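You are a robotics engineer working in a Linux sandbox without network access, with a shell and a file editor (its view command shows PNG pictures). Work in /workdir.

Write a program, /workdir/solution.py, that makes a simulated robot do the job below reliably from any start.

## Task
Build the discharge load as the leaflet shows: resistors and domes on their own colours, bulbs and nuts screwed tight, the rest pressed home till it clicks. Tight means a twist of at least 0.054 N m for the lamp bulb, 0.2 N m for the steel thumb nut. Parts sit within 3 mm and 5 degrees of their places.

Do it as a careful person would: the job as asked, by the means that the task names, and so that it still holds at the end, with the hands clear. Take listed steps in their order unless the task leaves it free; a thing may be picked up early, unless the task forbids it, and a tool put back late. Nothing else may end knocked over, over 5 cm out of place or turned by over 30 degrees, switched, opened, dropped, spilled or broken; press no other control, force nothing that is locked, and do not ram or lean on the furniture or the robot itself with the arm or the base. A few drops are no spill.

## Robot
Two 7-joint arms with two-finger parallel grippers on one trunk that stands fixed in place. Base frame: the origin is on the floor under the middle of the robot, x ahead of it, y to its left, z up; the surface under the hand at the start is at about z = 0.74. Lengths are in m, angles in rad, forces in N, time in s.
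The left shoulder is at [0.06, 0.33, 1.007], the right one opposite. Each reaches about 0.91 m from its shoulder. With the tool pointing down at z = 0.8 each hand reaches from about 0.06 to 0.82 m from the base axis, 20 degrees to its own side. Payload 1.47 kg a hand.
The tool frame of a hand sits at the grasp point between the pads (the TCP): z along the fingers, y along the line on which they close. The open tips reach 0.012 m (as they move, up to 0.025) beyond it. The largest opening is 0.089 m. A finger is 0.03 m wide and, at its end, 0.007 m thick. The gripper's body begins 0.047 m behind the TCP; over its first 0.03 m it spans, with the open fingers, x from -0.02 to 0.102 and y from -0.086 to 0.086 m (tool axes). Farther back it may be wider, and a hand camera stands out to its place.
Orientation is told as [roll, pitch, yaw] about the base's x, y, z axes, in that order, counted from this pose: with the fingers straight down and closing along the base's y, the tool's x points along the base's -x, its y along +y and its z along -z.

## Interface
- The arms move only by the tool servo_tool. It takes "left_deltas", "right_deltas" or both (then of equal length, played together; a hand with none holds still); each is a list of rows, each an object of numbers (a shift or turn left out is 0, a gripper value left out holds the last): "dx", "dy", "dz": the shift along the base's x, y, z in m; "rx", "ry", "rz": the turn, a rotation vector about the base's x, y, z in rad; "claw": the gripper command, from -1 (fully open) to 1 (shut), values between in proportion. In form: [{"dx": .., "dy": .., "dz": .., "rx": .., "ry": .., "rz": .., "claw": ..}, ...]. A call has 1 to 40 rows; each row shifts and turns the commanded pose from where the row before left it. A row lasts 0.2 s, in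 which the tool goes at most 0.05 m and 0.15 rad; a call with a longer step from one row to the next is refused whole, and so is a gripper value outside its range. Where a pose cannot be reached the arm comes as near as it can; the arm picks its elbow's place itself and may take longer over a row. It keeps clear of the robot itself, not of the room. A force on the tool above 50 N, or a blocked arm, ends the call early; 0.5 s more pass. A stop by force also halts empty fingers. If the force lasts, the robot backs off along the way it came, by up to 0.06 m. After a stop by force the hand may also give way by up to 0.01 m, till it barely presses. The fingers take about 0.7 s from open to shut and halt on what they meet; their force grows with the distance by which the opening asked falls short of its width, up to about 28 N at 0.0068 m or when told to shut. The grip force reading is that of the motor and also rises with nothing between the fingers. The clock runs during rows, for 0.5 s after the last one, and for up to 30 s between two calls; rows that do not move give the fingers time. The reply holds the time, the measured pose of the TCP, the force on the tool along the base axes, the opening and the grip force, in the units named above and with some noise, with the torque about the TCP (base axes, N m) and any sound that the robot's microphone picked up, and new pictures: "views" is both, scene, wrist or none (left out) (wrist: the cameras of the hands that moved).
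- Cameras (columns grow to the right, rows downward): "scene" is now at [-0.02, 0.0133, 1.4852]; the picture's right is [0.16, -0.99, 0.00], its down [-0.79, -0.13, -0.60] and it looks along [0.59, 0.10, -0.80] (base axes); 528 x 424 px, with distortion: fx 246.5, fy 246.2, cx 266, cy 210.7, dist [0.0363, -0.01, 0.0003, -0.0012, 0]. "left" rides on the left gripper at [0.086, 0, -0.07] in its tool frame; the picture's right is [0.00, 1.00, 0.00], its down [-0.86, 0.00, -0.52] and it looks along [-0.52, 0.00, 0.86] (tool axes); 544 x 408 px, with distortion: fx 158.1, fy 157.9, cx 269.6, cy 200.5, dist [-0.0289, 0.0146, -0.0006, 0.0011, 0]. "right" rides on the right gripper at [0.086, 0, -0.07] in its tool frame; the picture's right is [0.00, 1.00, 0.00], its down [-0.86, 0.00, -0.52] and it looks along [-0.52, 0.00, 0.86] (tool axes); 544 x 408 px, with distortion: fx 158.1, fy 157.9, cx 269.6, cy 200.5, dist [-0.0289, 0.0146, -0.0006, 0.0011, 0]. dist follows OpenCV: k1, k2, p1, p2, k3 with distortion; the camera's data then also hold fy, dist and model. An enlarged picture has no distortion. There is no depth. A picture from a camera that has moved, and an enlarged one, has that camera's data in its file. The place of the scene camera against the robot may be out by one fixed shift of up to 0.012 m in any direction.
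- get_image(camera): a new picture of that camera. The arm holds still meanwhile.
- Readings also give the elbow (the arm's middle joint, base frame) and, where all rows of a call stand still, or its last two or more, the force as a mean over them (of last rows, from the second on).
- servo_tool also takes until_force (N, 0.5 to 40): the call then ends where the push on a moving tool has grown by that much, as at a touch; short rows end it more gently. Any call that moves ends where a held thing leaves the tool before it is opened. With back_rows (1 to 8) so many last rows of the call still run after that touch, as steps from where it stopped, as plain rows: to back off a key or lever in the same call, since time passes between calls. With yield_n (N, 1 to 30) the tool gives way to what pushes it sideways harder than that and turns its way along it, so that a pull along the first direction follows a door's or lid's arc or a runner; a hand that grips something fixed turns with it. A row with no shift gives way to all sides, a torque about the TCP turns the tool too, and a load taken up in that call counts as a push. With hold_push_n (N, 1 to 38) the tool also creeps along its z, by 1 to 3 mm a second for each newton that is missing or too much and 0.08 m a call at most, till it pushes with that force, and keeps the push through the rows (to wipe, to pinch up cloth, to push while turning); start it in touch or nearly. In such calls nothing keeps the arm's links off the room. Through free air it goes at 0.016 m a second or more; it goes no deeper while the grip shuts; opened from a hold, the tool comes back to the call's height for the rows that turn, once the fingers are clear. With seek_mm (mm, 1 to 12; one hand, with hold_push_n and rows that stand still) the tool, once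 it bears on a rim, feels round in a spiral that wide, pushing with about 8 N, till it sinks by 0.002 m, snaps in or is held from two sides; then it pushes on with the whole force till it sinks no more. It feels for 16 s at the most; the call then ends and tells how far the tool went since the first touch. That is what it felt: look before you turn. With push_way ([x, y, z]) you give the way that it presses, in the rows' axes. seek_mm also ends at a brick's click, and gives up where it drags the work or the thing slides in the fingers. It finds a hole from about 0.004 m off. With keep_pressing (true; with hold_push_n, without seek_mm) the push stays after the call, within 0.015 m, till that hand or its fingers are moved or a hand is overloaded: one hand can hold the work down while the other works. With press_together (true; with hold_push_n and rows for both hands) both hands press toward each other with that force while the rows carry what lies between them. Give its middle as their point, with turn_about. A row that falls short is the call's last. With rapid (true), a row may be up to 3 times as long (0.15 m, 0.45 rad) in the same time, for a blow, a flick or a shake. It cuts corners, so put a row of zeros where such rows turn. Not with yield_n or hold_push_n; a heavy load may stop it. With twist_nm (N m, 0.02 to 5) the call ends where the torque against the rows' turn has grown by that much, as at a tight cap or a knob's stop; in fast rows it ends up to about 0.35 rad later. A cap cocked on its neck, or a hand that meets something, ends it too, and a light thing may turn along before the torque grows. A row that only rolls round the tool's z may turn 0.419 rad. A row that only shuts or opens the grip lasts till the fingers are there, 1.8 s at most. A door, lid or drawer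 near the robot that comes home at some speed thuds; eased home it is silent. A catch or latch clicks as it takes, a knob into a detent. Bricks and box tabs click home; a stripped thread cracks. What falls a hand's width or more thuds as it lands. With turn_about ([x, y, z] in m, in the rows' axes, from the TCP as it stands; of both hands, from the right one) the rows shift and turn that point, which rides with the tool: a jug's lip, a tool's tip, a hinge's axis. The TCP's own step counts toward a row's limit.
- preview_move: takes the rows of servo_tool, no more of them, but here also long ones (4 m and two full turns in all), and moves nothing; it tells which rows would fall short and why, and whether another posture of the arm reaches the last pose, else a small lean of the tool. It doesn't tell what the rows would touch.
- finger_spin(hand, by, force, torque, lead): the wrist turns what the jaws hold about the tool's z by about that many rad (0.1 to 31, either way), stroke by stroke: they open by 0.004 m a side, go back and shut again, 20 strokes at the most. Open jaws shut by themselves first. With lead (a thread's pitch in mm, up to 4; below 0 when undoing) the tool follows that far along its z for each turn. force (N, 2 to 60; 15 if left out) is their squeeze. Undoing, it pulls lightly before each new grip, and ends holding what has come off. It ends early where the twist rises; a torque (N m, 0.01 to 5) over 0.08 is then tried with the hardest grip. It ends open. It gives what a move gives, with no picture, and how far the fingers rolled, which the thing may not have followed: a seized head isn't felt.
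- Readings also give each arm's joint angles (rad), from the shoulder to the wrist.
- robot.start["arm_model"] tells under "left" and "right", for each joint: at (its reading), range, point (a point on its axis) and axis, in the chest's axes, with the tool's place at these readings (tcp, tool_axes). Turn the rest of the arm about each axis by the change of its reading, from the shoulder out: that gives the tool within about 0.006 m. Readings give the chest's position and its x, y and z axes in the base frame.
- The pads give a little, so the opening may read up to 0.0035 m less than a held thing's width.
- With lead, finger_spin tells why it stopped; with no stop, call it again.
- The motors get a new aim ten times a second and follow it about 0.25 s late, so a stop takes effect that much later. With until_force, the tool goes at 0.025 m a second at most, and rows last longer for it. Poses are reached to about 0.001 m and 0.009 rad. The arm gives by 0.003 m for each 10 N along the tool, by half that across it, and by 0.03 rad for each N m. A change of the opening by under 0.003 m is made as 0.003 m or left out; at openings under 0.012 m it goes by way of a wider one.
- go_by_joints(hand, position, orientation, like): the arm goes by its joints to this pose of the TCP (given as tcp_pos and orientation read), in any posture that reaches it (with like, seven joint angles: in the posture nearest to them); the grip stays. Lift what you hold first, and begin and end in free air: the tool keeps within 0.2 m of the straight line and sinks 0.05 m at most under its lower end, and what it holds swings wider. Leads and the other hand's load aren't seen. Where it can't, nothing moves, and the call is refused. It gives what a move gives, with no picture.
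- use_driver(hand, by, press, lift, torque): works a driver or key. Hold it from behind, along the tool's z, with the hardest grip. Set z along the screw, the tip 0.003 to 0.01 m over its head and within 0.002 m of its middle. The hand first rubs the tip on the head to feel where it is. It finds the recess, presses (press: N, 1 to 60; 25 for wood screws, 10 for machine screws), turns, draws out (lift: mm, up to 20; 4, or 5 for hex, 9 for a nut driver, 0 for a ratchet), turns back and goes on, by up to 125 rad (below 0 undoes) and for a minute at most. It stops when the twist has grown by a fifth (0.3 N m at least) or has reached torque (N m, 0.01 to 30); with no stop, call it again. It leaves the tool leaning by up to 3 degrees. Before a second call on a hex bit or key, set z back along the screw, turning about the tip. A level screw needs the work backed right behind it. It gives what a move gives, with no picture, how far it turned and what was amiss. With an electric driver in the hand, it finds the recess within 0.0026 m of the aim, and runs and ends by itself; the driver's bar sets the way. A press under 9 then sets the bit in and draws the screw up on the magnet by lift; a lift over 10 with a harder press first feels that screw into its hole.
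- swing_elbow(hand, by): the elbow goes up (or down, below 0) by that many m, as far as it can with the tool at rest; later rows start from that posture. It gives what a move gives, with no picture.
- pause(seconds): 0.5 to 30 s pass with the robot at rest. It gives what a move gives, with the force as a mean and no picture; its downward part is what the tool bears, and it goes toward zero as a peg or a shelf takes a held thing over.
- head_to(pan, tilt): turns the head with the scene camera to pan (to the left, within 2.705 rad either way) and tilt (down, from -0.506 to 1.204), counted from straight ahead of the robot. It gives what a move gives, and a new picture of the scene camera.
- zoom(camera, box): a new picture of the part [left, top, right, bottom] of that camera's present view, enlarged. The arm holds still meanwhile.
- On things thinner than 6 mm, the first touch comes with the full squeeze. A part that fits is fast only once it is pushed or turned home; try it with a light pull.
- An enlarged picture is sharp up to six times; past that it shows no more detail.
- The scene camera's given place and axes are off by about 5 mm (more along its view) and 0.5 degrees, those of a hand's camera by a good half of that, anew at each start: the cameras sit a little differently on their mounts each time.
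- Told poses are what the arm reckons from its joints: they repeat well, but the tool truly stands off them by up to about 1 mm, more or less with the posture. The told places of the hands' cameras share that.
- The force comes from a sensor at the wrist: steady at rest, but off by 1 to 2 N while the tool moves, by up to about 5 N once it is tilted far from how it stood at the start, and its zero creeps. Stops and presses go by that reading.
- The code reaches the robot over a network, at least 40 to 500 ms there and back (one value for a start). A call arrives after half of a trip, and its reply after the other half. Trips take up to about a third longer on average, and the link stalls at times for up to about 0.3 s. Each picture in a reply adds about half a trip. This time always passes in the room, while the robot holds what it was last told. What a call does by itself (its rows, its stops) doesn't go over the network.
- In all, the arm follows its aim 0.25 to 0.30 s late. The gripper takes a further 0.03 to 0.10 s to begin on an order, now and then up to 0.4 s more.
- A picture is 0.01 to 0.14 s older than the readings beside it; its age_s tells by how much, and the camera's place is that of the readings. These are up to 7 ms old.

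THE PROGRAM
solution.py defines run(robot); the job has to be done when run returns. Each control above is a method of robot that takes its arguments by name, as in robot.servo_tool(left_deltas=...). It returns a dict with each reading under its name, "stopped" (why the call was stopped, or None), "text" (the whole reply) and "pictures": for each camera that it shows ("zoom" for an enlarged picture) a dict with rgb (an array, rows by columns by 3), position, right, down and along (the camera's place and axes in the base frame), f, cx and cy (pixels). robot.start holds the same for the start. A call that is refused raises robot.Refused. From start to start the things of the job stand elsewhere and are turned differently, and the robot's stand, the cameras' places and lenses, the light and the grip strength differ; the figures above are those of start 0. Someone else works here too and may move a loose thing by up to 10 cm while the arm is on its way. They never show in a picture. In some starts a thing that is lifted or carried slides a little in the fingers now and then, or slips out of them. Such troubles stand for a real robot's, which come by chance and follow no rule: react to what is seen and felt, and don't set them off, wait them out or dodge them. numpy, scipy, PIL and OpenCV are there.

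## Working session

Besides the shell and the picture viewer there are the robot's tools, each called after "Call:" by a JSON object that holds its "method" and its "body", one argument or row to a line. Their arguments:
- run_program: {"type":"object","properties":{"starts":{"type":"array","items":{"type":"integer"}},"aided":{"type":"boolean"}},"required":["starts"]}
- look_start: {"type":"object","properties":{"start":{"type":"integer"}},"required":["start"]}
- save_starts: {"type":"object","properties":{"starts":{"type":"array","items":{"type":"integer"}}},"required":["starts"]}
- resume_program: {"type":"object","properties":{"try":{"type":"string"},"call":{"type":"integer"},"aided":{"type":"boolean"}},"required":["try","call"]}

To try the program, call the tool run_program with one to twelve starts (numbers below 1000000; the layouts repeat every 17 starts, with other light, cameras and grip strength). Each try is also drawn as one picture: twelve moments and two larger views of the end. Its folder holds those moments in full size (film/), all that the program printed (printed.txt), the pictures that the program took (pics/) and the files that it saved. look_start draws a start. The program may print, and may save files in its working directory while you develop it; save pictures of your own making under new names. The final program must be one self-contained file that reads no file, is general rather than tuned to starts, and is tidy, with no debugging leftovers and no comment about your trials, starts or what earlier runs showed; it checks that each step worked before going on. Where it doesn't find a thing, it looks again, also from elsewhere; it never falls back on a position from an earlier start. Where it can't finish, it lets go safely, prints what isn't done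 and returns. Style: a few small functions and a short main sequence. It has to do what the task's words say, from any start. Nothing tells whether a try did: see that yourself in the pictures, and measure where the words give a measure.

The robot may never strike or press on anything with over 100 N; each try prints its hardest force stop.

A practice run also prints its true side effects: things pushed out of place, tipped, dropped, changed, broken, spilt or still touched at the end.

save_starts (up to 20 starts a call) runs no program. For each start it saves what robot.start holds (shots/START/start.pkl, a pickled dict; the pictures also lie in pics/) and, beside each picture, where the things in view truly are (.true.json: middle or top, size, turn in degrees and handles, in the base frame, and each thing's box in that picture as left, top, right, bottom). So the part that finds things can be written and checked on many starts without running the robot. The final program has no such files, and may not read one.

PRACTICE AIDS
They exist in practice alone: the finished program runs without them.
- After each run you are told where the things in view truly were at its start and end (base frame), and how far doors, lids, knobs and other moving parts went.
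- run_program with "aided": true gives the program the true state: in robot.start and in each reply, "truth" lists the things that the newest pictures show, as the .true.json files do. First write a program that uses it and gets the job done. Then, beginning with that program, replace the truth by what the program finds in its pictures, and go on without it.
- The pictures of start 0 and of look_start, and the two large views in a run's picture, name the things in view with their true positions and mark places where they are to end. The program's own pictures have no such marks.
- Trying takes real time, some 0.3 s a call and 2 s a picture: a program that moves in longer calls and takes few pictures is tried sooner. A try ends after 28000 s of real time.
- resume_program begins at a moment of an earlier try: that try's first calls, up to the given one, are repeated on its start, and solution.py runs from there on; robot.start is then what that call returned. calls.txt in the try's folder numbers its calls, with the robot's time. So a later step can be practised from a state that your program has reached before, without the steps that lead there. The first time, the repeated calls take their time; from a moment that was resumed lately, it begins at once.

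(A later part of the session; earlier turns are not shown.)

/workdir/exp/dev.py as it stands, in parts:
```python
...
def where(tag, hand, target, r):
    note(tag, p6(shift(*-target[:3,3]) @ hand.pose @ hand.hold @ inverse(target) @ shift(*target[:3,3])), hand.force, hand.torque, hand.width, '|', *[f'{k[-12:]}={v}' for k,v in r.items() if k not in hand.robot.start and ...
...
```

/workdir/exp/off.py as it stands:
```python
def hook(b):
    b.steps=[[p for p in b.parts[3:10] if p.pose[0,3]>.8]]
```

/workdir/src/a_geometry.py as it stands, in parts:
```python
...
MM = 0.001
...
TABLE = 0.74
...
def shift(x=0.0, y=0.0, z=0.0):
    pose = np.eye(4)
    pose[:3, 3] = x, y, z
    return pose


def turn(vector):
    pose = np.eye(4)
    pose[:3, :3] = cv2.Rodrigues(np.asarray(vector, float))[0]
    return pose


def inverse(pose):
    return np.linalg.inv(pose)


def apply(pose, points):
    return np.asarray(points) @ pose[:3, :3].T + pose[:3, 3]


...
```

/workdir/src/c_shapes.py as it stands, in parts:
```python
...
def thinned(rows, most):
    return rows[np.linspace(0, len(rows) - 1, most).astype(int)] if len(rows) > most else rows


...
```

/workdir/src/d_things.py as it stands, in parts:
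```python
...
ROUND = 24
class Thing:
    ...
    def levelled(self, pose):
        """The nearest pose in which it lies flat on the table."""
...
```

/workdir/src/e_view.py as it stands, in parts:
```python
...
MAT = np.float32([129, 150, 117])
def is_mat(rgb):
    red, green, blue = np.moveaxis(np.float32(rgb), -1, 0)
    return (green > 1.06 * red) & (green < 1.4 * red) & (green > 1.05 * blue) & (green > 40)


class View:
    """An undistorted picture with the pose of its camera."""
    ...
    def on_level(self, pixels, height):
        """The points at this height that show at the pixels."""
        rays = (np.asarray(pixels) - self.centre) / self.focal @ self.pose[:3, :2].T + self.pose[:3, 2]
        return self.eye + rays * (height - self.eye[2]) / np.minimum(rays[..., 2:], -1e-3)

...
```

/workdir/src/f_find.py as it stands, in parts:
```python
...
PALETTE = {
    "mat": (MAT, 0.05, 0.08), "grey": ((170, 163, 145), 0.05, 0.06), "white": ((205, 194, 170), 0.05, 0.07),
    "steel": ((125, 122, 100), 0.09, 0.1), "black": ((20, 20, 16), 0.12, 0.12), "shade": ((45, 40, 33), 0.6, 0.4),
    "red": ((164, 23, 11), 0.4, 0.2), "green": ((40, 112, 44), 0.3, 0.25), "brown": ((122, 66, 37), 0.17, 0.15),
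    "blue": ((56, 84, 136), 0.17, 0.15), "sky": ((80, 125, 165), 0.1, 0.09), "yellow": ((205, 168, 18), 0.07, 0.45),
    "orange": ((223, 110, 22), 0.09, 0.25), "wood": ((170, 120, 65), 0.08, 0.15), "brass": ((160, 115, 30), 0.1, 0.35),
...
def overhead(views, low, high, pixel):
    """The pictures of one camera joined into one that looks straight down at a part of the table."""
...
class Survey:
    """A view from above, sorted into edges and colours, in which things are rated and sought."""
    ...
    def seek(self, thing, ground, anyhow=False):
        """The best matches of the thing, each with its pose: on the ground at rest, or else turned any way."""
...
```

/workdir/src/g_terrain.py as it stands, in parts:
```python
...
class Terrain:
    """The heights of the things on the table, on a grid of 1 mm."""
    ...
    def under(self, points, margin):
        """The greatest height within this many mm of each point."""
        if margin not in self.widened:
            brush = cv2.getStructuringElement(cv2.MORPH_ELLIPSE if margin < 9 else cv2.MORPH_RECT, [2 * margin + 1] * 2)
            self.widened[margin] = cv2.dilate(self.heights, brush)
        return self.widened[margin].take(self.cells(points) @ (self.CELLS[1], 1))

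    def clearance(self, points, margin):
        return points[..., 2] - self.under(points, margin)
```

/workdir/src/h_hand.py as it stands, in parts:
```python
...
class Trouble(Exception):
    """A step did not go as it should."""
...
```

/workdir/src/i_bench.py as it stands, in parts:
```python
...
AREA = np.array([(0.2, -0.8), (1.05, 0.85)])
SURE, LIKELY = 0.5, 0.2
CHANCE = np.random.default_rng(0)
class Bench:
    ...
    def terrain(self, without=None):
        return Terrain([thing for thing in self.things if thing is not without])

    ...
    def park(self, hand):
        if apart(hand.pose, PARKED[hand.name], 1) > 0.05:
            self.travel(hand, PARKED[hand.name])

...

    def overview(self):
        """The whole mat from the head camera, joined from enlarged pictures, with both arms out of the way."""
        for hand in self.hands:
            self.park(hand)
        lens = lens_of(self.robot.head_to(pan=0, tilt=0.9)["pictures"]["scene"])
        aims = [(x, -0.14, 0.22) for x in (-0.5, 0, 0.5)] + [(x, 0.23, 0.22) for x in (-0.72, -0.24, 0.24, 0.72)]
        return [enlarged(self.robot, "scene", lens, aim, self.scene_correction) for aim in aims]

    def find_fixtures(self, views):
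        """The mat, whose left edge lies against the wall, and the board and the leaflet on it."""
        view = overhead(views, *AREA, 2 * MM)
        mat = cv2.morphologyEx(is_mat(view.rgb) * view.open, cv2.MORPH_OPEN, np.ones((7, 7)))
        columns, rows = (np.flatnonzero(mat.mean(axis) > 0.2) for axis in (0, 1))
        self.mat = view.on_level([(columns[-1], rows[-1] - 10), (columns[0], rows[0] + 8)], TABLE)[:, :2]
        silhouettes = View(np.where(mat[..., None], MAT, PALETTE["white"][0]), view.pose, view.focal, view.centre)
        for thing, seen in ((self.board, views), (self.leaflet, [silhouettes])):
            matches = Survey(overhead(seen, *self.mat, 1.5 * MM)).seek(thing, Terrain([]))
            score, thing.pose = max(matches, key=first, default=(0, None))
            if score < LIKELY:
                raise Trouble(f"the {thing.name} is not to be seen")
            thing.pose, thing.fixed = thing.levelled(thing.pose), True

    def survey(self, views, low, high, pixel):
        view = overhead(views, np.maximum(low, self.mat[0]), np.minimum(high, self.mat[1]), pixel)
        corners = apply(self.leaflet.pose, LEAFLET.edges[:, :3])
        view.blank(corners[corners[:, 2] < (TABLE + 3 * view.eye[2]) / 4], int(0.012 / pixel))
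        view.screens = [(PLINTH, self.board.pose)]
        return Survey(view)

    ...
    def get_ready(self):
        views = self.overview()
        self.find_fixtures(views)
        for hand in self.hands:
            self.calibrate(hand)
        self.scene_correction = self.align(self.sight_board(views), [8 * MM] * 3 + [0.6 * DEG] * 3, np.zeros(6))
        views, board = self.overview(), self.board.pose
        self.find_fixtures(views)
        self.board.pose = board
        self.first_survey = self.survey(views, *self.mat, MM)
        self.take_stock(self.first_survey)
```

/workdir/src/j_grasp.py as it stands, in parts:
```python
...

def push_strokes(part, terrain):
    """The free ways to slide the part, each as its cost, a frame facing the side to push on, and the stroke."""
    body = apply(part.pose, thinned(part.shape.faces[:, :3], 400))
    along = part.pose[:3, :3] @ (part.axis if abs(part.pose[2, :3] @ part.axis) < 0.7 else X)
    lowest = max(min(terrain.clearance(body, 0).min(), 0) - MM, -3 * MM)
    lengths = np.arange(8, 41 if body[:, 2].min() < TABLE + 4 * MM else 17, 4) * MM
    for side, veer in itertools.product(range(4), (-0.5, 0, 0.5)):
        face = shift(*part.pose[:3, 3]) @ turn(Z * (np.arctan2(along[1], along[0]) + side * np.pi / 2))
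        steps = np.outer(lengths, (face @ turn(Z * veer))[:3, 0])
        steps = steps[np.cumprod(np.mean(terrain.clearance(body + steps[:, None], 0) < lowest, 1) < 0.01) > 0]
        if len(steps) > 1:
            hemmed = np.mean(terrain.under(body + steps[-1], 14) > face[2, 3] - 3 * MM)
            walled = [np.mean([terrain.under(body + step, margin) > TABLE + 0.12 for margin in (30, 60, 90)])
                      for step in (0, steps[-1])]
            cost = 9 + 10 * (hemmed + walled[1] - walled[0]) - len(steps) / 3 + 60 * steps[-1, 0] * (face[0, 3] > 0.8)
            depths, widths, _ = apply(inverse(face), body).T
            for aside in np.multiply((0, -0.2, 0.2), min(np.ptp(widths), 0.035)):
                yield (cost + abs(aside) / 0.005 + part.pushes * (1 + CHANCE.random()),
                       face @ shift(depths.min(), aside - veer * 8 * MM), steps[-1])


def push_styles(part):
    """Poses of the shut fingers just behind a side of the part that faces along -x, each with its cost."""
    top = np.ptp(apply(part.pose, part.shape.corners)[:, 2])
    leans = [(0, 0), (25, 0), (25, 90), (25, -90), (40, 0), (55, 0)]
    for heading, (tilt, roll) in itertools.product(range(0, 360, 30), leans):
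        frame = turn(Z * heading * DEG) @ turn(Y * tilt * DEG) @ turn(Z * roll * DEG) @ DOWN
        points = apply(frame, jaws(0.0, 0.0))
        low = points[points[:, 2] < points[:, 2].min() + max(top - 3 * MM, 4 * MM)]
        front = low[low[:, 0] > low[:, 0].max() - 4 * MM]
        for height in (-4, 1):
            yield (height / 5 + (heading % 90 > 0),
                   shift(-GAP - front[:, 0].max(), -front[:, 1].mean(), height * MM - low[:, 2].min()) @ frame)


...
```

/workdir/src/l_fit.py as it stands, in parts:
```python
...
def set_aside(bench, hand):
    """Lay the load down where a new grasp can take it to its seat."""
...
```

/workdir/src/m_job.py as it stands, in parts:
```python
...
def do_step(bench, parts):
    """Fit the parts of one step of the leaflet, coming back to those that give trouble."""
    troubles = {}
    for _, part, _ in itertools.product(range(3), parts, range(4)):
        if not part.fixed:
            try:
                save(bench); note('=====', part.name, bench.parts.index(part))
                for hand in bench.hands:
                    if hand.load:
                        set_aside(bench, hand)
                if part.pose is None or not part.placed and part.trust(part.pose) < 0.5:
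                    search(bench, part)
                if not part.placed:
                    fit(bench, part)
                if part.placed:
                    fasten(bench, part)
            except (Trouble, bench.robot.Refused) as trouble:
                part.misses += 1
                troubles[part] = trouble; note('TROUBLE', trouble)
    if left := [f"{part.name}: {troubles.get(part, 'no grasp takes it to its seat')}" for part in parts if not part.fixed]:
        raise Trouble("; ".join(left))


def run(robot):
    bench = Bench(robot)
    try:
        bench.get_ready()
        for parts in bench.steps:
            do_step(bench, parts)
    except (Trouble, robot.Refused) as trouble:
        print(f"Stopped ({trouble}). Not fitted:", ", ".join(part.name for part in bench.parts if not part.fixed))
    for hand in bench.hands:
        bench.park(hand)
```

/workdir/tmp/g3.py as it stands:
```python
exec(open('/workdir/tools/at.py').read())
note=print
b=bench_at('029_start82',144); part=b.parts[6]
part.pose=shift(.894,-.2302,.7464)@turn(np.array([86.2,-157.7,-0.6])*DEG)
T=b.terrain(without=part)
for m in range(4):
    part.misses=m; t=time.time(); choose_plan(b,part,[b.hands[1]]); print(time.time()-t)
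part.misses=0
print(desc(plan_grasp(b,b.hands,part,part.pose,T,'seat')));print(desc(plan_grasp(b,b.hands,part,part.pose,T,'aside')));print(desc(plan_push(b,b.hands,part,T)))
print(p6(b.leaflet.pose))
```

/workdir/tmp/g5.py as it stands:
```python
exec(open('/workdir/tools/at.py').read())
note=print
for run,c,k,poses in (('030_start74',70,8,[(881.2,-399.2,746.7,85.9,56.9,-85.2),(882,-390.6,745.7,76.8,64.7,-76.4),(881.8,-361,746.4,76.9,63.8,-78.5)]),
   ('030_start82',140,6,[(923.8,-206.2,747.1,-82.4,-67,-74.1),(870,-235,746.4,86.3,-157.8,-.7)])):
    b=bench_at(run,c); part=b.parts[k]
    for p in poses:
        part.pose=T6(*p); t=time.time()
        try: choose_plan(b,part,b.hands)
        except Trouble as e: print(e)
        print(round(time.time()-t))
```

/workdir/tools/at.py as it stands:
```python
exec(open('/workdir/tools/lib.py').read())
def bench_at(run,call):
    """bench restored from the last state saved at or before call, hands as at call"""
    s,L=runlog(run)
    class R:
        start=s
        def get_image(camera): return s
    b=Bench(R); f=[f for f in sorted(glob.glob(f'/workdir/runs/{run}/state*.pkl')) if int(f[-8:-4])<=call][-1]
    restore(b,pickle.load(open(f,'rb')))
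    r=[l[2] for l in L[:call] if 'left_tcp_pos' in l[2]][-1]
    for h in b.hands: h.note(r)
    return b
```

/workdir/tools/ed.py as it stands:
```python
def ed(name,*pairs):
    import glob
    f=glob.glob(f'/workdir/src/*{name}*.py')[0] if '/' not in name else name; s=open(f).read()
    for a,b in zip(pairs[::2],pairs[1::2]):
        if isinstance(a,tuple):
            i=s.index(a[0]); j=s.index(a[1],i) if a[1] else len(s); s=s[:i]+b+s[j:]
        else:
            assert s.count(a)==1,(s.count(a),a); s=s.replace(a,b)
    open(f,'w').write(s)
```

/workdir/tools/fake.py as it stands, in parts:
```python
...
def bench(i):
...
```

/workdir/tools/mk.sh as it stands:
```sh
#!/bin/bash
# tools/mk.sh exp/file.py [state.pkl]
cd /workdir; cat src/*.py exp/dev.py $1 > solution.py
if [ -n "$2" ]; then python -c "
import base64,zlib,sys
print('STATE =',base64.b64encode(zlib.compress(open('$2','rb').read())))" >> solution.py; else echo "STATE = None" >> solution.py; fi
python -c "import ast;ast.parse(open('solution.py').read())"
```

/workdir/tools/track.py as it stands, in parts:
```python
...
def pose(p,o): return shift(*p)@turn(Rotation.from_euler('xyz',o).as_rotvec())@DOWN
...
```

```bash
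cd /workdir && cat > tmp/e1.py <<'E'
exec(open('/workdir/tools/ed.py').read())
ed('d_kit',"s * 215","s * 212")
ed('j_grasp',
("def push_strokes(part, terrain):","def push_styles"),
'''def push_strokes(part, terrain):
    """The free ways to slide the part, each as its cost, a frame facing the side to push on, and the stroke."""
    def walled(step):
        return np.mean([terrain.under(body + step, margin) > TABLE + 0.12 for margin in (30, 60, 90)])

    body, lying = apply(part.pose, thinned(part.shape.faces[:, :3], 400)), abs(part.pose[2, :3] @ part.axis) < 0.7
    along = part.pose[:3, :3] @ (part.axis if lying else X)
    lowest = max(min(terrain.clearance(body, 0).min(), 0) - MM, -3 * MM)
    lengths = np.arange(8, 41 if body[:, 2].min() < TABLE + 4 * MM else 17, 4) * MM
    for side, veer in itertools.product(range(4), (-0.5, 0, 0.5)):
        face = shift(*part.pose[:3, 3]) @ turn(Z * (np.arctan2(along[1], along[0]) + side * np.pi / 2))
        steps = np.outer(lengths, (face @ turn(Z * veer))[:3, 0])
        steps = steps[np.cumprod(np.mean(terrain.clearance(body + steps[:, None], 0) < lowest, 1) < 0.01) > 0]
        if len(steps) > 1 and walled(steps[-1]) <= walled(0):
            hemmed = np.mean(terrain.under(body + steps[-1], 14) > face[2, 3] - 3 * MM) + walled(steps[-1]) - walled(0)
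            rolls_off = lying and part.fold == ROUND and side % 2 == 0
            cost = 8 + 10 * hemmed + 8 * rolls_off + 2 * abs(veer) - len(steps) / 3 + 60 * steps[-1, 0] * (face[0, 3] > 0.8)
            depths, widths, _ = apply(inverse(face), body).T
            for aside in np.multiply((0, -0.2, 0.2), min(np.ptp(widths), 0.035)):
                yield (cost + abs(aside) / 0.005 + part.pushes * (1 + CHANCE.random()),
                       face @ shift(depths.min(), aside - veer * 8 * MM), steps[-1])


''',
"(40, 0), (55, 0)]","(45, 0), (62, 0)]","range(0, 360, 30), leans","range(0, 360, 15), leans")
E
python tmp/e1.py; python tmp/g3.py; sed -i 's/(870,-235,746.4,86.3,-157.8,-.7)/(887,-224,746.4,86.3,-157.8,-.7),(896,-219,746.4,86.3,-157.8,-.7)/' tmp/g5.py; python tmp/g5.py; tools/mk.sh exp/off.py
```

```text
plan fuse push 6.3 r w0+0.0 tilt 62/62 skew 0.00 hold [-23.   6.   1.] stroke [-21.6  -33.67   0.  ]
9.619744062423706
plan fuse push 6.3 r w0+0.0 tilt 62/62 skew 0.00 hold [-23.   6.   1.] stroke [-21.6  -33.67   0.  ]
9.672169208526611
plan fuse push 6.3 r w0+0.0 tilt 62/62 skew 0.00 hold [-23.   6.   1.] stroke [-21.6  -33.67   0.  ]
9.291958332061768
plan fuse push 6.3 r w0+0.0 tilt 62/62 skew 0.00 hold [-23.   6.   1.] stroke [-21.6  -33.67   0.  ]
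9.352802038192749
NONE
aside 16.2 r w14+12.2 tilt 42/42 skew -0.18 hold [-14.  -3.  25.]
push 6.3 r w0+0.0 tilt 62/62 skew 0.00 hold [-23.   6.   1.] stroke [-21.6  -33.67   0.  ]
[820.94  25.07 790.     0.     0.    -2.  ]
plan link plug aside 3.6 r w24+3.0 tilt 30/30 skew -0.00 hold [-12.  -8.  23.]
3
plan link plug aside 3.4 r w24+3.0 tilt 30/30 skew -0.01 hold [-12.  -8.  23.]
3
plan link plug aside 11.8 r w24+6.0 tilt 32/32 skew -0.24 hold [-21.  -8.  25.]
3
plan fuse look 6.0 r w14+3.0 tilt 60/60 skew 0.00 hold [-12.  -0.  20.]
29
plan fuse aside 18.6 r w14+12.2 tilt 57/57 skew -0.18 hold [-14.  -3.  26.]
25
plan fuse look 6.2 r w14+3.0 tilt 60/60 skew -0.00 hold [-12.   0.  20.]
28
```

Call:
{"method": "run_program", "body": {
  "starts": [82,65],
  "aided": true
}}

```text
start 82: the program ran to its end; ended at 462 s after 206 calls; force stops 0; side effects: none; picture: runs/034_start82/film.png
truly, at the start (base frame, m): fan bridge middle [0.704, 0.304, 0.761], turned -99.0 degrees; green power resistor middle [0.439, 0.22, 0.749], turned -113.0 degrees; brown power resistor middle [0.582, 0.352, 0.749], turned -177.0 degrees; blue power resistor middle [0.471, 0.469, 0.749], turned 90.0 degrees; cooling fan middle [0.431, 0.367, 0.752], turned -2.0 degrees; fan guard middle [0.643, 0.479, 0.748], turned 72.0 degrees; cartridge fuse middle [0.445, 0.043, 0.747], turned 173.0 degrees; lamp bulb middle [0.596, -0.388, 0.759], turned -99.0 degrees; red lamp dome middle [0.677, -0.232, 0.758], turned 88.0 degrees; link plug middle [0.381, -0.191, 0.746], turned 133.0 degrees; steel thumb nut middle [0.744, -0.274, 0.746], turned -149.0 degrees; cartridge fuse middle [0.894, -0.231, 0.747], turned -33.0 degrees; lamp bulb middle [0.897, -0.276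, 0.751], turned -120.0 degrees; green lamp dome middle [0.67, -0.562, 0.758], turned 169.0 degrees; link plug middle [0.745, -0.432, 0.746], turned 109.0 degrees; steel thumb nut middle [0.713, -0.361, 0.746], turned -154.0 degrees
truly, at the end (base frame, m): fan bridge middle [0.704, 0.304, 0.761], turned -99.0 degrees; green power resistor middle [0.439, 0.22, 0.749], turned -113.0 degrees; brown power resistor middle [0.582, 0.352, 0.749], turned -177.0 degrees; blue power resistor middle [0.471, 0.469, 0.749], turned 90.0 degrees; cooling fan middle [0.431, 0.367, 0.752], turned -2.0 degrees; fan guard middle [0.643, 0.479, 0.748], turned 72.0 degrees; cartridge fuse middle [0.445, 0.043, 0.747], turned 173.0 degrees; lamp bulb middle [0.596, -0.388, 0.759], turned -99.0 degrees; red lamp dome middle [0.677, -0.232, 0.758], turned 88.0 degrees; link plug middle [0.381, -0.191, 0.746], turned 133.0 degrees; steel thumb nut middle [0.744, -0.274, 0.746], turned -149.0 degrees; cartridge fuse middle [0.554, -0.075, 0.78], turned 90.0 degrees; lamp bulb middle [0.647, -0.055, 0.794], turned -99.0 degrees; green lamp dome middle [0.67, -0.562, 0.758], turned 169.0 degrees; link plug middle [0.745, -0.432, 0.746], turned 109.0 degrees; steel thumb nut middle [0.713, -0.361, 0.746], turned -154.0 degrees

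start 65: the program ran to its end; ended at 419 s after 187 calls; force stops 0; side effects: none; picture: runs/034_start65/film.png
truly, at the start (base frame, m): fan bridge middle [0.704, 0.304, 0.761], turned -99.0 degrees; green power resistor middle [0.439, 0.22, 0.749], turned -113.0 degrees; brown power resistor middle [0.582, 0.352, 0.749], turned -177.0 degrees; blue power resistor middle [0.471, 0.469, 0.749], turned 90.0 degrees; cooling fan middle [0.431, 0.367, 0.752], turned -2.0 degrees; fan guard middle [0.643, 0.479, 0.748], turned 72.0 degrees; cartridge fuse middle [0.445, 0.043, 0.747], turned 173.0 degrees; lamp bulb middle [0.596, -0.388, 0.759], turned -99.0 degrees; red lamp dome middle [0.677, -0.232, 0.758], turned 88.0 degrees; link plug middle [0.381, -0.191, 0.746], turned 133.0 degrees; steel thumb nut middle [0.744, -0.274, 0.746], turned -149.0 degrees; cartridge fuse middle [0.894, -0.231, 0.747], turned -33.0 degrees; lamp bulb middle [0.897, -0.276, 0.751], turned -120.0 degrees; green lamp dome middle [0.67, -0.562, 0.758], turned 169.0 degrees; link plug middle [0.745, -0.432, 0.746], turned 109.0 degrees; steel thumb nut middle [0.713, -0.361, 0.746], turned -154.0 degrees
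truly, at the end (base frame, m): fan bridge middle [0.704, 0.304, 0.761], turned -99.0 degrees; green power resistor middle [0.439, 0.22, 0.749], turned -113.0 degrees; brown power resistor middle [0.582, 0.352, 0.749], turned -177.0 degrees; blue power resistor middle [0.471, 0.469, 0.749], turned 90.0 degrees; cooling fan middle [0.431, 0.367, 0.752], turned -2.0 degrees; fan guard middle [0.643, 0.479, 0.748], turned 72.0 degrees; cartridge fuse middle [0.445, 0.043, 0.747], turned 173.0 degrees; lamp bulb middle [0.596, -0.388, 0.759], turned -99.0 degrees; red lamp dome middle [0.677, -0.232, 0.758], turned 88.0 degrees; link plug middle [0.381, -0.191, 0.746], turned 133.0 degrees; steel thumb nut middle [0.744, -0.274, 0.746], turned -149.0 degrees; cartridge fuse middle [0.554, -0.075, 0.78], turned -90.0 degrees; lamp bulb middle [0.647, -0.055, 0.794], turned -121.0 degrees; green lamp dome middle [0.67, -0.562, 0.758], turned 169.0 degrees; link plug middle [0.745, -0.432, 0.746], turned 109.0 degrees; steel thumb nut middle [0.713, -0.361, 0.746], turned -154.0 degrees
```

```bash
cd /workdir && for r in 034_start82 034_start65; do python tools/b.py $r | sed 's/ S0.00//g' | cut -c1-200 | sed -n 4,8p; done; cat > tmp/e1.py <<'E'
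exec(open('/workdir/tools/ed.py').read())
ed('i_bench',
"    def overview(self):","    def overview(self, pan=0):",
"head_to(pan=0, tilt=0.9)","head_to(pan=pan, tilt=0.9)",
('    def find_fixtures(self, views):','    def survey(self'),
'''    def sees_fixtures(self, views):
        """Find the mat, whose left edge lies against the wall, and the board and the leaflet on it."""
        view = overhead(views, *AREA, 2 * MM)
        mat = cv2.morphologyEx(is_mat(view.rgb) * view.open, cv2.MORPH_OPEN, np.ones((7, 7)))
        columns, rows = (np.flatnonzero(mat.mean(axis) > 0.2) for axis in (0, 1))
        if min(len(columns), len(rows)) < 100:
            return False
        self.mat = view.on_level([(columns[-1], rows[-1] - 10), (columns[0], rows[0] + 8)], TABLE)[:, :2]
        silhouettes = View(np.where(mat[..., None], MAT, PALETTE["white"][0]), view.pose, view.focal, view.centre)
        for thing, seen in ((self.board, views), (self.leaflet, [silhouettes])):
            matches = Survey(overhead(seen, *self.mat, 1.5 * MM)).seek(thing, Terrain([]))
            score, pose = max(matches, key=first, default=(0, None))
            if score < LIKELY:
                return False
            thing.pose, thing.fixed = thing.levelled(pose), True
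        return True

    def find_fixtures(self):
        """Look for the board and the leaflet, if need be again with the head turned. Returns the views."""
        for pan in (0, 0.08, -0.08):
            if self.sees_fixtures(views := self.overview(pan)):
                return views
        raise Trouble("the board and the leaflet are not to be seen")

''',
'''        views = self.overview()
        self.find_fixtures(views)
        for hand in self.hands:''','''        views = self.find_fixtures()
        for hand in self.hands:''',
'''        views, board = self.overview(), self.board.pose
        self.find_fixtures(views)
''','''        board, views = self.board.pose, self.find_fixtures()
''')
ed('m_job',
'''def run(robot):''','''def withdraw(bench, hand):
    """Put down whatever the hand still holds, and take it out of the way."""
    try:
        if hand.load:
            set_aside(bench, hand)
        bench.park(hand)
    except (Trouble, bench.robot.Refused) as trouble:
        print(f"The {hand.name} hand is not clear: {trouble}")


def run(robot):''',
'''    for hand in bench.hands:
        bench.park(hand)''','''    for hand in bench.hands:
        withdraw(bench, hand)''')
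E
python tmp/e1.py; tail -22 src/m_job.py; grep -rn "find_fixtures" tools/*.py | cut -c1-100; tools/mk.sh exp/full.py
```

```text
133 fuse 6: push10.9r R0.64/d2 push8.0r
148 fuse 6: seat5.8r seat7.6r R0.57/d2 push3.3r R0.57/d1
169 fuse 6: seat5.8r R0.56/d1 seat5.0r R0.52/d1 t5.4 *snap I-0.9/0.67
real time 474.6013 in calls 368.5127
132 fuse 6: push6.2r R0.63/d1 push5.5r
147 fuse 6: seat8.1r seat7.6r R0.56/d1 seat6.8r t5.9 I0.4/0.73 *snap TP I-1.4/0.73
real time 442.0364 in calls 341.1453


def withdraw(bench, hand):
    """Put down whatever the hand still holds, and take it out of the way."""
    try:
        if hand.load:
            set_aside(bench, hand)
        bench.park(hand)
    except (Trouble, bench.robot.Refused) as trouble:
        print(f"The {hand.name} hand is not clear: {trouble}")


def run(robot):
    bench = Bench(robot)
    try:
        bench.get_ready()
        for parts in bench.steps:
            do_step(bench, parts)
    except (Trouble, robot.Refused) as trouble:
        print(f"Stopped ({trouble}). Not fitted:", ", ".join(part.name for part in bench.parts if not part.fixed))
    for hand in bench.hands:
        withdraw(bench, hand)
```

Call:
{"method": "run_program", "body": {
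  "starts": [75,77,78,81,84,96],
  "aided": true
}}

```text
start 75: the program ran to its end; ended at 1783 s after 850 calls; force stops 0; side effects: none; picture: runs/035_start75/film.png
truly, at the start (base frame, m): fan bridge middle [0.811, 0.34, 0.761], turned -58.0 degrees; green power resistor middle [0.464, 0.031, 0.749], turned -100.0 degrees; brown power resistor middle [0.435, 0.198, 0.749], turned 57.0 degrees; blue power resistor middle [0.454, 0.487, 0.749], turned -74.0 degrees; cooling fan middle [0.679, 0.561, 0.752], turned 41.0 degrees; fan guard middle [0.551, 0.439, 0.748], turned 145.0 degrees; cartridge fuse middle [0.56, -0.433, 0.747], turned 121.0 degrees; lamp bulb middle [0.658, -0.317, 0.751], turned 11.0 degrees; red lamp dome middle [0.421, -0.324, 0.758], turned 123.0 degrees; link plug middle [0.69, -0.359, 0.746], turned 75.0 degrees; steel thumb nut middle [0.725, 0.054, 0.746], turned 153.0 degrees; cartridge fuse middle [0.68, -0.301, 0.747], turned 85.0 degrees; lamp bulb middle [0.425, -0.124, 0.751], turned -106.0 degrees; green lamp dome middle [0.351, -0.11, 0.758], turned 143.0 degrees; link plug middle [0.399, -0.247, 0.746], turned 167.0 degrees; steel thumb nut middle [0.679, -0.414, 0.746], turned 79.0 degrees
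truly, at the end (base frame, m): fan bridge middle [0.603, 0.122, 0.812], turned -90.0 degrees; green power resistor middle [0.637, 0.122, 0.779], turned -90.0 degrees; brown power resistor middle [0.603, 0.122, 0.779], turned -90.0 degrees; blue power resistor middle [0.569, 0.121, 0.779], turned -90.0 degrees; cooling fan middle [0.603, 0.122, 0.825], turned 0.0 degrees; fan guard middle [0.603, 0.122, 0.839], turned 96.0 degrees; cartridge fuse middle [0.584, -0.025, 0.781], turned 90.0 degrees; lamp bulb middle [0.647, -0.061, 0.794], turned -74.0 degrees; red lamp dome middle [0.647, -0.005, 0.797], turned 111.0 degrees; link plug middle [0.553, -0.113, 0.783], turned 90.0 degrees; steel thumb nut middle [0.603, 0.05, 0.818], turned 151.0 degrees; cartridge fuse middle [0.554, -0.025, 0.78], turned 90.0 degrees; lamp bulb middle [0.647, -0.005, 0.794], turned -139.0 degrees; green lamp dome middle [0.647, -0.061, 0.797], turned -89.0 degrees; link plug middle [0.591, -0.113, 0.783], turned 90.0 degrees; steel thumb nut middle [0.603, 0.194, 0.818], turned 123.0 degrees

start 77: the program ran to its end; ended at 2567 s after 1172 calls; force stops 0; side effects: none; picture: runs/035_start77/film.png
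truly, at the start (base frame, m): fan bridge middle [0.708, 0.345, 0.761], turned -98.0 degrees; green power resistor middle [0.432, 0.266, 0.749], turned -45.0 degrees; brown power resistor middle [0.453, 0.138, 0.749], turned -39.0 degrees; blue power resistor middle [0.451, 0.415, 0.749], turned -116.0 degrees; cooling fan middle [0.565, 0.447, 0.752], turned -81.0 degrees; fan guard middle [0.661, 0.529, 0.748], turned -145.0 degrees; cartridge fuse middle [0.813, -0.254, 0.747], turned 89.0 degrees; lamp bulb middle [0.523, -0.175, 0.754], turned 141.0 degrees; red lamp dome middle [0.539, -0.451, 0.758], turned 147.0 degrees; link plug middle [0.803, -0.155, 0.746], turned 165.0 degrees; steel thumb nut middle [0.69, -0.351, 0.746], turned -37.0 degrees; cartridge fuse middle [0.423, -0.281, 0.747], turned 14.0 degrees; lamp bulb middle [0.8, -0.412, 0.751], turned -134.0 degrees; green lamp dome middle [0.422, -0.077, 0.758], turned 50.0 degrees; link plug middle [0.408, -0.208, 0.746], turned 16.0 degrees; steel thumb nut middle [0.856, -0.376, 0.746], turned -175.0 degrees
truly, at the end (base frame, m): fan bridge middle [0.603, 0.122, 0.812], turned 90.0 degrees; green power resistor middle [0.637, 0.121, 0.779], turned -90.0 degrees; brown power resistor middle [0.603, 0.122, 0.779], turned -90.0 degrees; blue power resistor middle [0.569, 0.122, 0.779], turned 90.0 degrees; cooling fan middle [0.603, 0.122, 0.825], turned -90.0 degrees; fan guard middle [0.603, 0.122, 0.839], turned -112.0 degrees; cartridge fuse middle [0.554, -0.025, 0.781], turned 90.0 degrees; lamp bulb middle [0.647, -0.005, 0.794], turned -138.0 degrees; red lamp dome middle [0.647, -0.005, 0.797], turned -165.0 degrees; link plug middle [0.553, -0.113, 0.783], turned 90.0 degrees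; steel thumb nut middle [0.603, 0.05, 0.818], turned -13.0 degrees; cartridge fuse middle [0.584, -0.025, 0.781], turned -90.0 degrees; lamp bulb middle [0.647, -0.061, 0.794], turned -76.0 degrees; green lamp dome middle [0.647, -0.061, 0.797], turned 90.0 degrees; link plug middle [0.591, -0.113, 0.783], turned 90.0 degrees; steel thumb nut middle [0.603, 0.194, 0.818], turned -136.0 degrees

start 78: the program ran to its end; ended at 1788 s after 806 calls; force stops 0; side effects: none; picture: runs/035_start78/film.png
truly, at the start (base frame, m): fan bridge middle [0.694, 0.22, 0.761], turned -89.0 degrees; green power resistor middle [0.703, -0.045, 0.749], turned -78.0 degrees; brown power resistor middle [0.76, 0.242, 0.749], turned -90.0 degrees; blue power resistor middle [0.477, 0.125, 0.749], turned -71.0 degrees; cooling fan middle [0.548, 0.289, 0.752], turned -103.0 degrees; fan guard middle [0.432, -0.12, 0.748], turned 38.0 degrees; cartridge fuse middle [0.634, -0.606, 0.747], turned -164.0 degrees; lamp bulb middle [0.739, -0.143, 0.751], turned 74.0 degrees; red lamp dome middle [0.352, -0.32, 0.758], turned -109.0 degrees; link plug middle [0.564, -0.587, 0.746], turned 88.0 degrees; steel thumb nut middle [0.765, -0.419, 0.746], turned -1.0 degrees; cartridge fuse middle [0.766, -0.227, 0.747], turned -77.0 degrees; lamp bulb middle [0.451, -0.264, 0.751], turned 74.0 degrees; green lamp dome middle [0.843, -0.522, 0.758], turned -96.0 degrees; link plug middle [0.694, -0.408, 0.746], turned -9.0 degrees; steel thumb nut middle [0.668, -0.501, 0.746], turned -6.0 degrees
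truly, at the end (base frame, m): fan bridge middle [0.603, -0.028, 0.812], turned -90.0 degrees; green power resistor middle [0.637, -0.028, 0.779], turned -90.0 degrees; brown power resistor middle [0.603, -0.029, 0.779], turned -90.0 degrees; blue power resistor middle [0.569, -0.028, 0.779], turned -90.0 degrees; cooling fan middle [0.603, -0.028, 0.825], turned -90.0 degrees; fan guard middle [0.603, -0.028, 0.839], turned 49.0 degrees; cartridge fuse middle [0.584, -0.175, 0.78], turned -90.0 degrees; red lamp dome middle [0.647, -0.155, 0.797], turned 135.0 degrees; link plug middle [0.591, -0.263, 0.783], turned 90.0 degrees; steel thumb nut middle [0.603, 0.044, 0.818], turned 34.0 degrees; lamp bulb middle [0.647, -0.211, 0.794], turned -163.0 degrees; green lamp dome middle [0.647, -0.211, 0.797], turned 164.0 degrees; link plug middle [0.553, -0.263, 0.783], turned 90.0 degrees; steel thumb nut middle [0.603, -0.1, 0.818], turned 42.0 degrees; plug-in relay middle [0.647, -0.269, 0.785], turned -90.0 degrees; fuse cover middle [0.569, -0.175, 0.778], turned 90.0 degrees

start 81: the program ran to its end; ended at 2143 s after 844 calls; force stops 1, the hardest at 50 N; side effects: none; picture: runs/035_start81/film.png
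truly, at the start (base frame, m): fan bridge middle [0.695, 0.32, 0.761], turned -81.0 degrees; green power resistor middle [0.633, 0.508, 0.749], turned -54.0 degrees; brown power resistor middle [0.458, 0.413, 0.749], turned -103.0 degrees; blue power resistor middle [0.423, 0.125, 0.749], turned -47.0 degrees; cooling fan middle [0.546, 0.485, 0.752], turned 88.0 degrees; fan guard middle [0.4, 0.24, 0.748], turned 79.0 degrees; cartridge fuse middle [0.49, -0.399, 0.747], turned 109.0 degrees; lamp bulb middle [0.668, -0.231, 0.751], turned -75.0 degrees; red lamp dome middle [0.75, -0.276, 0.758], turned 149.0 degrees; link plug middle [0.556, -0.478, 0.746], turned 18.0 degrees; steel thumb nut middle [0.442, -0.089, 0.746], turned -22.0 degrees; cartridge fuse middle [0.736, -0.006, 0.747], turned -75.0 degrees; lamp bulb middle [0.382, -0.275, 0.751], turned 14.0 degrees; green lamp dome middle [0.754, -0.463, 0.758], turned 90.0 degrees; link plug middle [0.764, -0.346, 0.746], turned 58.0 degrees; steel thumb nut middle [0.826, -0.21, 0.746], turned 152.0 degrees
truly, at the end (base frame, m): fan bridge middle [0.603, 0.122, 0.812], turned -90.0 degrees; green power resistor middle [0.637, 0.121, 0.779], turned -90.0 degrees; brown power resistor middle [0.603, 0.121, 0.779], turned 90.0 degrees; blue power resistor middle [0.569, 0.122, 0.779], turned -90.0 degrees; cooling fan middle [0.603, 0.122, 0.825], turned 90.0 degrees; fan guard middle [0.603, 0.122, 0.839], turned 85.0 degrees; cartridge fuse middle [0.584, -0.025, 0.78], turned 90.0 degrees; lamp bulb middle [0.647, -0.005, 0.794], turned -100.0 degrees; red lamp dome middle [0.647, -0.005, 0.797], turned -165.0 degrees; link plug middle [0.591, -0.113, 0.783], turned 90.0 degrees; steel thumb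 nut middle [0.603, 0.05, 0.818], turned -1.0 degrees; cartridge fuse middle [0.554, -0.025, 0.78], turned -90.0 degrees; lamp bulb middle [0.647, -0.061, 0.794], turned 153.0 degrees; green lamp dome middle [0.647, -0.061, 0.797], turned -90.0 degrees; link plug middle [0.553, -0.113, 0.783], turned 90.0 degrees; steel thumb nut middle [0.603, 0.194, 0.818], turned 177.0 degrees

start 84: the program ran to its end; ended at 2063 s after 836 calls; force stops 1, the hardest at 50 N; side effects: none; picture: runs/035_start84/film.png
truly, at the start (base frame, m): fan bridge middle [0.72, 0.429, 0.761], turned -81.0 degrees; green power resistor middle [0.391, 0.46, 0.749], turned -61.0 degrees; brown power resistor middle [0.517, 0.277, 0.749], turned -24.0 degrees; blue power resistor middle [0.689, 0.581, 0.749], turned 167.0 degrees; cooling fan middle [0.522, 0.637, 0.752], turned -172.0 degrees; fan guard middle [0.902, 0.343, 0.748], turned 138.0 degrees; cartridge fuse middle [0.518, 0.148, 0.747], turned 179.0 degrees; lamp bulb middle [0.431, 0.015, 0.751], turned -84.0 degrees; red lamp dome middle [0.461, -0.371, 0.758], turned -11.0 degrees; link plug middle [0.689, -0.173, 0.754], turned 101.0 degrees; steel thumb nut middle [0.842, -0.321, 0.746], turned 35.0 degrees; cartridge fuse middle [0.827, -0.232, 0.747], turned -25.0 degrees; lamp bulb middle [0.6, -0.361, 0.751], turned 111.0 degrees; green lamp dome middle [0.779, -0.357, 0.758], turned -65.0 degrees; link plug middle [0.753, -0.19, 0.746], turned 41.0 degrees; steel thumb nut middle [0.468, -0.259, 0.746], turned -50.0 degrees
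truly, at the end (base frame, m): fan bridge middle [0.654, 0.222, 0.812], turned -90.0 degrees; green power resistor middle [0.687, 0.222, 0.779], turned -90.0 degrees; brown power resistor middle [0.653, 0.222, 0.779], turned -90.0 degrees; blue power resistor middle [0.619, 0.221, 0.779], turned 90.0 degrees; cooling fan middle [0.654, 0.222, 0.825], turned -90.0 degrees; fan guard middle [0.654, 0.222, 0.839], turned 138.0 degrees; cartridge fuse middle [0.634, 0.074, 0.78], turned -90.0 degrees; lamp bulb middle [0.697, 0.095, 0.794], turned 109.0 degrees; red lamp dome middle [0.697, 0.095, 0.797], turned -165.0 degrees; link plug middle [0.603, -0.013, 0.783], turned 90.0 degrees; steel thumb nut middle [0.653, 0.294, 0.818], turned 65.0 degrees; cartridge fuse middle [0.604, 0.075, 0.78], turned 90.0 degrees; lamp bulb middle [0.697, 0.039, 0.794], turned -132.0 degrees; green lamp dome middle [0.697, 0.039, 0.797], turned -95.0 degrees; link plug middle [0.641, -0.013, 0.783], turned 90.0 degrees; steel thumb nut middle [0.653, 0.15, 0.818], turned -16.0 degrees

start 96: the program ran to its end; ended at 1870 s after 829 calls; force stops 0; side effects: none; picture: runs/035_start96/film.png
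truly, at the start (base frame, m): fan bridge middle [0.689, 0.409, 0.761], turned -98.0 degrees; green power resistor middle [0.465, 0.213, 0.749], turned 5.0 degrees; brown power resistor middle [0.436, 0.515, 0.749], turned 171.0 degrees; blue power resistor middle [0.596, 0.583, 0.749], turned -18.0 degrees; cooling fan middle [0.584, 0.485, 0.752], turned -71.0 degrees; fan guard middle [0.343, 0.408, 0.748], turned -43.0 degrees; cartridge fuse middle [0.455, 0.055, 0.747], turned -121.0 degrees; lamp bulb middle [0.488, -0.344, 0.751], turned -134.0 degrees; red lamp dome middle [0.89, -0.162, 0.758], turned 2.0 degrees; link plug middle [0.389, -0.206, 0.746], turned 156.0 degrees; steel thumb nut middle [0.703, -0.293, 0.746], turned 85.0 degrees; cartridge fuse middle [0.447, -0.123, 0.747], turned -138.0 degrees; lamp bulb middle [0.651, -0.44, 0.751], turned 133.0 degrees; green lamp dome middle [0.532, -0.408, 0.758], turned -14.0 degrees; link plug middle [0.738, -0.391, 0.746], turned 176.0 degrees; steel thumb nut middle [0.877, -0.273, 0.746], turned -165.0 degrees
truly, at the end (base frame, m): fan bridge middle [0.603, 0.172, 0.812], turned 90.0 degrees; green power resistor middle [0.637, 0.171, 0.779], turned -90.0 degrees; brown power resistor middle [0.603, 0.171, 0.779], turned 90.0 degrees; blue power resistor middle [0.569, 0.171, 0.779], turned -90.0 degrees; cooling fan middle [0.603, 0.172, 0.825], turned -90.0 degrees; fan guard middle [0.603, 0.172, 0.839], turned -103.0 degrees; cartridge fuse middle [0.584, 0.024, 0.78], turned -90.0 degrees; lamp bulb middle [0.647, 0.045, 0.794], turned -143.0 degrees; red lamp dome middle [0.647, 0.045, 0.797], turned -178.0 degrees; link plug middle [0.591, -0.063, 0.783], turned 90.0 degrees; steel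 thumb nut middle [0.603, 0.1, 0.818], turned 129.0 degrees; cartridge fuse middle [0.554, 0.024, 0.781], turned -90.0 degrees; lamp bulb middle [0.647, -0.011, 0.794], turned -132.0 degrees; green lamp dome middle [0.647, -0.011, 0.797], turned -93.0 degrees; link plug middle [0.553, -0.063, 0.783], turned 90.0 degrees; steel thumb nut middle [0.603, 0.244, 0.818], turned -136.0 degrees
```

```bash
cd /workdir; for s in 75 77 78 81 84 96; do echo == $s; python tools/b.py 035_start$s | sed 's/ S0.00//g' | grep '!\|push\|\[\|real\|look' | cut -c1-220; done
```

```text
== 75
355 relay 7: seat3.6r R0.70/d65 seat3.6r rf [ the held thing left the tool; the comma] !it slipped from the fingers
772 fan 16: seat1.3l R0.83/d1 seat1.3l t1.4 I1.1/0.92 *snap [ the held thing left the tool; the comma] TP I0.2/0.92
real time 1799.3073 in calls 1530.925
== 77
268 fuse 5: seat3.4r R0.55/d1 seat3.4r t5.9 I-0.4/0.66 *snap TP I-1.1/0.67 TP I-1.2/0.65 TP I-1.1/0.68 !it does not go home
322 fuse 5: seat4.8r R0.48/d2 seat4.8r R0.42/d2 *pop t6. I-1./0.53 TP I-1.1/0.47 TP I-1.1/0.49 TP I-1.2/0.50 !it does not go home
377 fuse 5: seat4.7r R0.50/d1 seat5.8r R0.47/d3 seat4.7r R0.51/d1 t10. t10.4 t10.5 !it does not go into its seat
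453 fuse 5: seat4.7r R0.46/d1 seat3.7r t7.4 I-1.4/0.55 TP I-0.2/0.39 TP I-3.5/0.33 TP I-3.7/0.28 !it is not in its seat
537 fuse 5: seat8.1r R0.49/d1 seat6.5r R0.56/d1 t5.3 I-0.6/0.56 TP I-0.7/0.51 TP I-0.6/0.50 TP I-0.7/0.53 !it does not go home
592 fuse 5: seat6.9r R0.48/d1 seat5.4r R0.52/d1 !it does not sit right in the fin
623 fuse 5: push4.4l R0.55/d1 push4.4l
real time 2502.9551 in calls 2105.9312
== 78
60 green resistor 0: seat3.8r R0.59/d1 seat6.5r !the fingers did not get down to 
73 green resistor 0: seat7.5r nw R0.56/d1 push9.8r R0.54/d0 push9.7r
real time 1780.7696 in calls 1500.0982
== 81
249 fuse 5: seat3.2r R0.50/d1 seat3.2r t8.1 t7.8 t8.1 !it does not go into its seat
328 fuse 6: seat3.6r R0.50/d1 seat3.6r !the fingers did not get hold of 
487 link plug 9: seat5.0l nw nw R0.64/d2 seat5.2l t12.3 I5.7/0.83 [ the force on the tool passed its limit ] *snap TP I0.5/0.92
real time 2013.2743 in calls 1742.6415
== 84
447 link plug 9: seat4.9l nw R0.63/d1 seat5.0l t11. I4.9/0.86 [ the force on the tool passed its limit ] *snap TP I-0./0.91
real time 1994.1606 in calls 1728.7577
== 96
124 blue resistor 2: seat1.8l R0.12/d81 !it does not look like that part
real time 1822.2931 in calls 1570.8195
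```

```bash
cd /workdir && awk -F'[][]' '$2>=284 && $2<=377' runs/035_start77/notes.txt | grep -v "REFUSED\|search\|board\|inhand" | cut -c1-200 | head -48; python tools/b.py 035_start77 600 720 | cut -c1-200
```

```text
[292] touch [-0.3  0.4  5.9 -0.1 -0.   0.3] [ 0.1 -0.1  0. ] [ 0.03  0.05 -0.02] 0.0507 |
[293] press [-0.3 -0.1  0.4 -0.1 -0.9  0.1] [-0.1  0.   0.6] [-0.05 -0.02 -0.05] 0.0507 |
[301] inspect [ 0.1  0.  -0.4  0.2 -0.  -0.1] 0.661 TRUE e fuse d=[ 0.6 -0.3  1.5] tilt 2 yaw 90.0 own 0
[303] heard: servo_tool snap
[303] above [ 0.1  0.5  0.3 -0.   0.2  0. ] [0.2 0.1 1.2] [ 0.02  0.01 -0.03] 0.0 | heard=snap
[304] top press [ 0.1  0.4 -1.1  0.5 -1.8 -0. ] [-1.4 -0.5  2.6] [-0.04  0.06 -0.06] 0.0 |
[308] inspect [ 0.1  0.  -1.1  0.2 -0.   0.1] 0.6727 TRUE e fuse d=[ 0.3 -0.4  1. ] tilt 3 yaw 90.0 own 0
[310] above [ 1.   0.4 -1.1 -0.2 -0.2 -0.1] [-0.4 -0.4  1.1] [ 0.05  0.   -0.01] 0.0 |
[311] top press [ 2.1  0.5 -1.   0.2 -2.2 -0.2] [-0.6 -0.2  1.8] [ 0.01  0.02 -0.04] 0.0 |
[315] inspect [ 0.1  0.  -1.2  0.1 -0.   0. ] 0.6504 TRUE e fuse d=[ 0.5 -0.2  1.3] tilt 3 yaw 90.0 own 0
[317] above [ 0.   0.2 -1.2  0.2 -0.2 -0.2] [-0.2 -0.6  1.7] [ 0.01  0.02 -0.03] 0.0 |
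[318] top press [ 0.3  0.2 -1.   0.5 -2.5 -0.2] [-1.9 -1.   3.7] [-0.06  0.07 -0.06] 0.0 |
[322] inspect [ 0.1  0.  -1.1  0.2 -0.   0.1] 0.6805 TRUE e fuse d=[ 0.4 -0.2  1.3] tilt 3 yaw 90.0 own 0
[322] TROUBLE it does not go home
[322] ===== fuse 5
[322] plan fuse seat 4.8 r w14+3.0 tilt 30/30 skew 0.00 hold [-8.  0. 22.]
[330] refined fuse [ 583.4  -24.2  778.8 -128.2    0.1  126. ] [0.17 0.31 0.48 0.67 0.5  0.48] TRUE e fuse d=[ 0.6 -0.8  1.2] tilt 3 yaw 90.0 own 91
[330] plan fuse seat 4.8 r w14+3.0 tilt 30/30 skew 0.00 hold [-8. -0. 22.]
[335] refined fuse [583.3 -24.2 778.7   0.   90.6   0. ] [0.15 0.24 0.42 0.6  0.5  0.42] TRUE e fuse d=[ 0.7 -0.8  1.3] tilt 3 yaw 90.0 own 91
[337] at grasp [-0.2 -0.1  0.2 -0.2  0.1 -0. ] [ 0.803  0.967 -0.208  1.096 -0.236  1.428  2.304] [ 0.7466  0.998  -0.0942  1.0584 -0.3201  1.4387  2.3557]
[338] width 0.0141 0.0141
[339] heard: servo_tool pop
[349] touch [ 0.   0.1  6.   0.3 -0.2 -0.2] [ 0.2  0.2 -0.4] [ 0.05  0.02 -0.01] 0.0141 |
[350] press [ 0.2 -0.5  2.2  0.5 -0.5 -0.1] [ 0.1 -0.6  0.1] [ 0.19 -0.01  0.03] 0.0141 |
[356] inspect [ 0.1 -0.8 -1.   5.4 -0.  -0. ] 0.5285 TRUE e fuse d=[0.1 2.7 5.3] tilt 10 yaw -90.0 own 6
[358] above [-0.2  0.5  4.8 -0.1 -0.1 -0. ] [ 0.7 -0.4  0.3] [ 0.05  0.06 -0.03] 0.0 |
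[359] top press [ 1.3  0.6  4.5  1.4 -1.6  0.2] [-0.8 -0.8  1.3] [ 0.04  0.06 -0.01] 0.0 |
[363] inspect [ 0.1 -0.8 -1.1  5.5 -0.  -0. ] 0.4743 TRUE e fuse d=[0.2 2.7 4.3] tilt 10 yaw -90.0 own 6
[365] above [ 0.5  0.9  4.3  0.2 -0.2  0.1] [ 0.5 -0.2  0.3] [ 0.04  0.02 -0.03] 0.0 |
[366] top press [ 0.9  0.9  3.9  1.8 -1.9  0.3] [-1.3 -1.5  2.5] [0.   0.07 0.  ] 0.0 |
[370] inspect [ 0.1 -0.8 -1.1  5.4 -0.  -0.1] 0.491 TRUE e fuse d=[0.4 2.7 4.1] tilt 11 yaw -90.0 own 5
[372] above [1.2 0.5 4.3 0.1 0.1 0. ] [ 0.6 -0.2  0. ] [ 0.04  0.07 -0.02] 0.0 |
[373] top press [ 1.4  0.6  3.5  2.1 -1.7  0.2] [-2.6 -1.8  3.1] [0.03 0.1  0.02] 0.0 |
[377] inspect [ 0.  -0.8 -1.2  5.4 -0.  -0.1] 0.5007 TRUE e fuse d=[0.3 2.9 4.1] tilt 11 yaw -90.0 own 5
[377] TROUBLE it does not go home
[377] ===== fuse 5
[377] plan fuse seat 4.7 r w14+3.0 tilt 35/30 skew 0.00 hold [-8.  0. 22.]
 R0.48/d1 seat5.4r R0.52/d1 !it does not sit right in the fin
623 fuse 5: push4.4l R0.55/d1 push4.4l
639 fuse 5: seat3.2r R0.51/d1 seat3.2r t7.4 t5.8 *snap I-0.4/0.67
683 relay 7: seat5.7l aside5.6l R0.56/d91 aside5.7l
708 relay 7: seat3.8r R0.68/d151 seat4.0r
```

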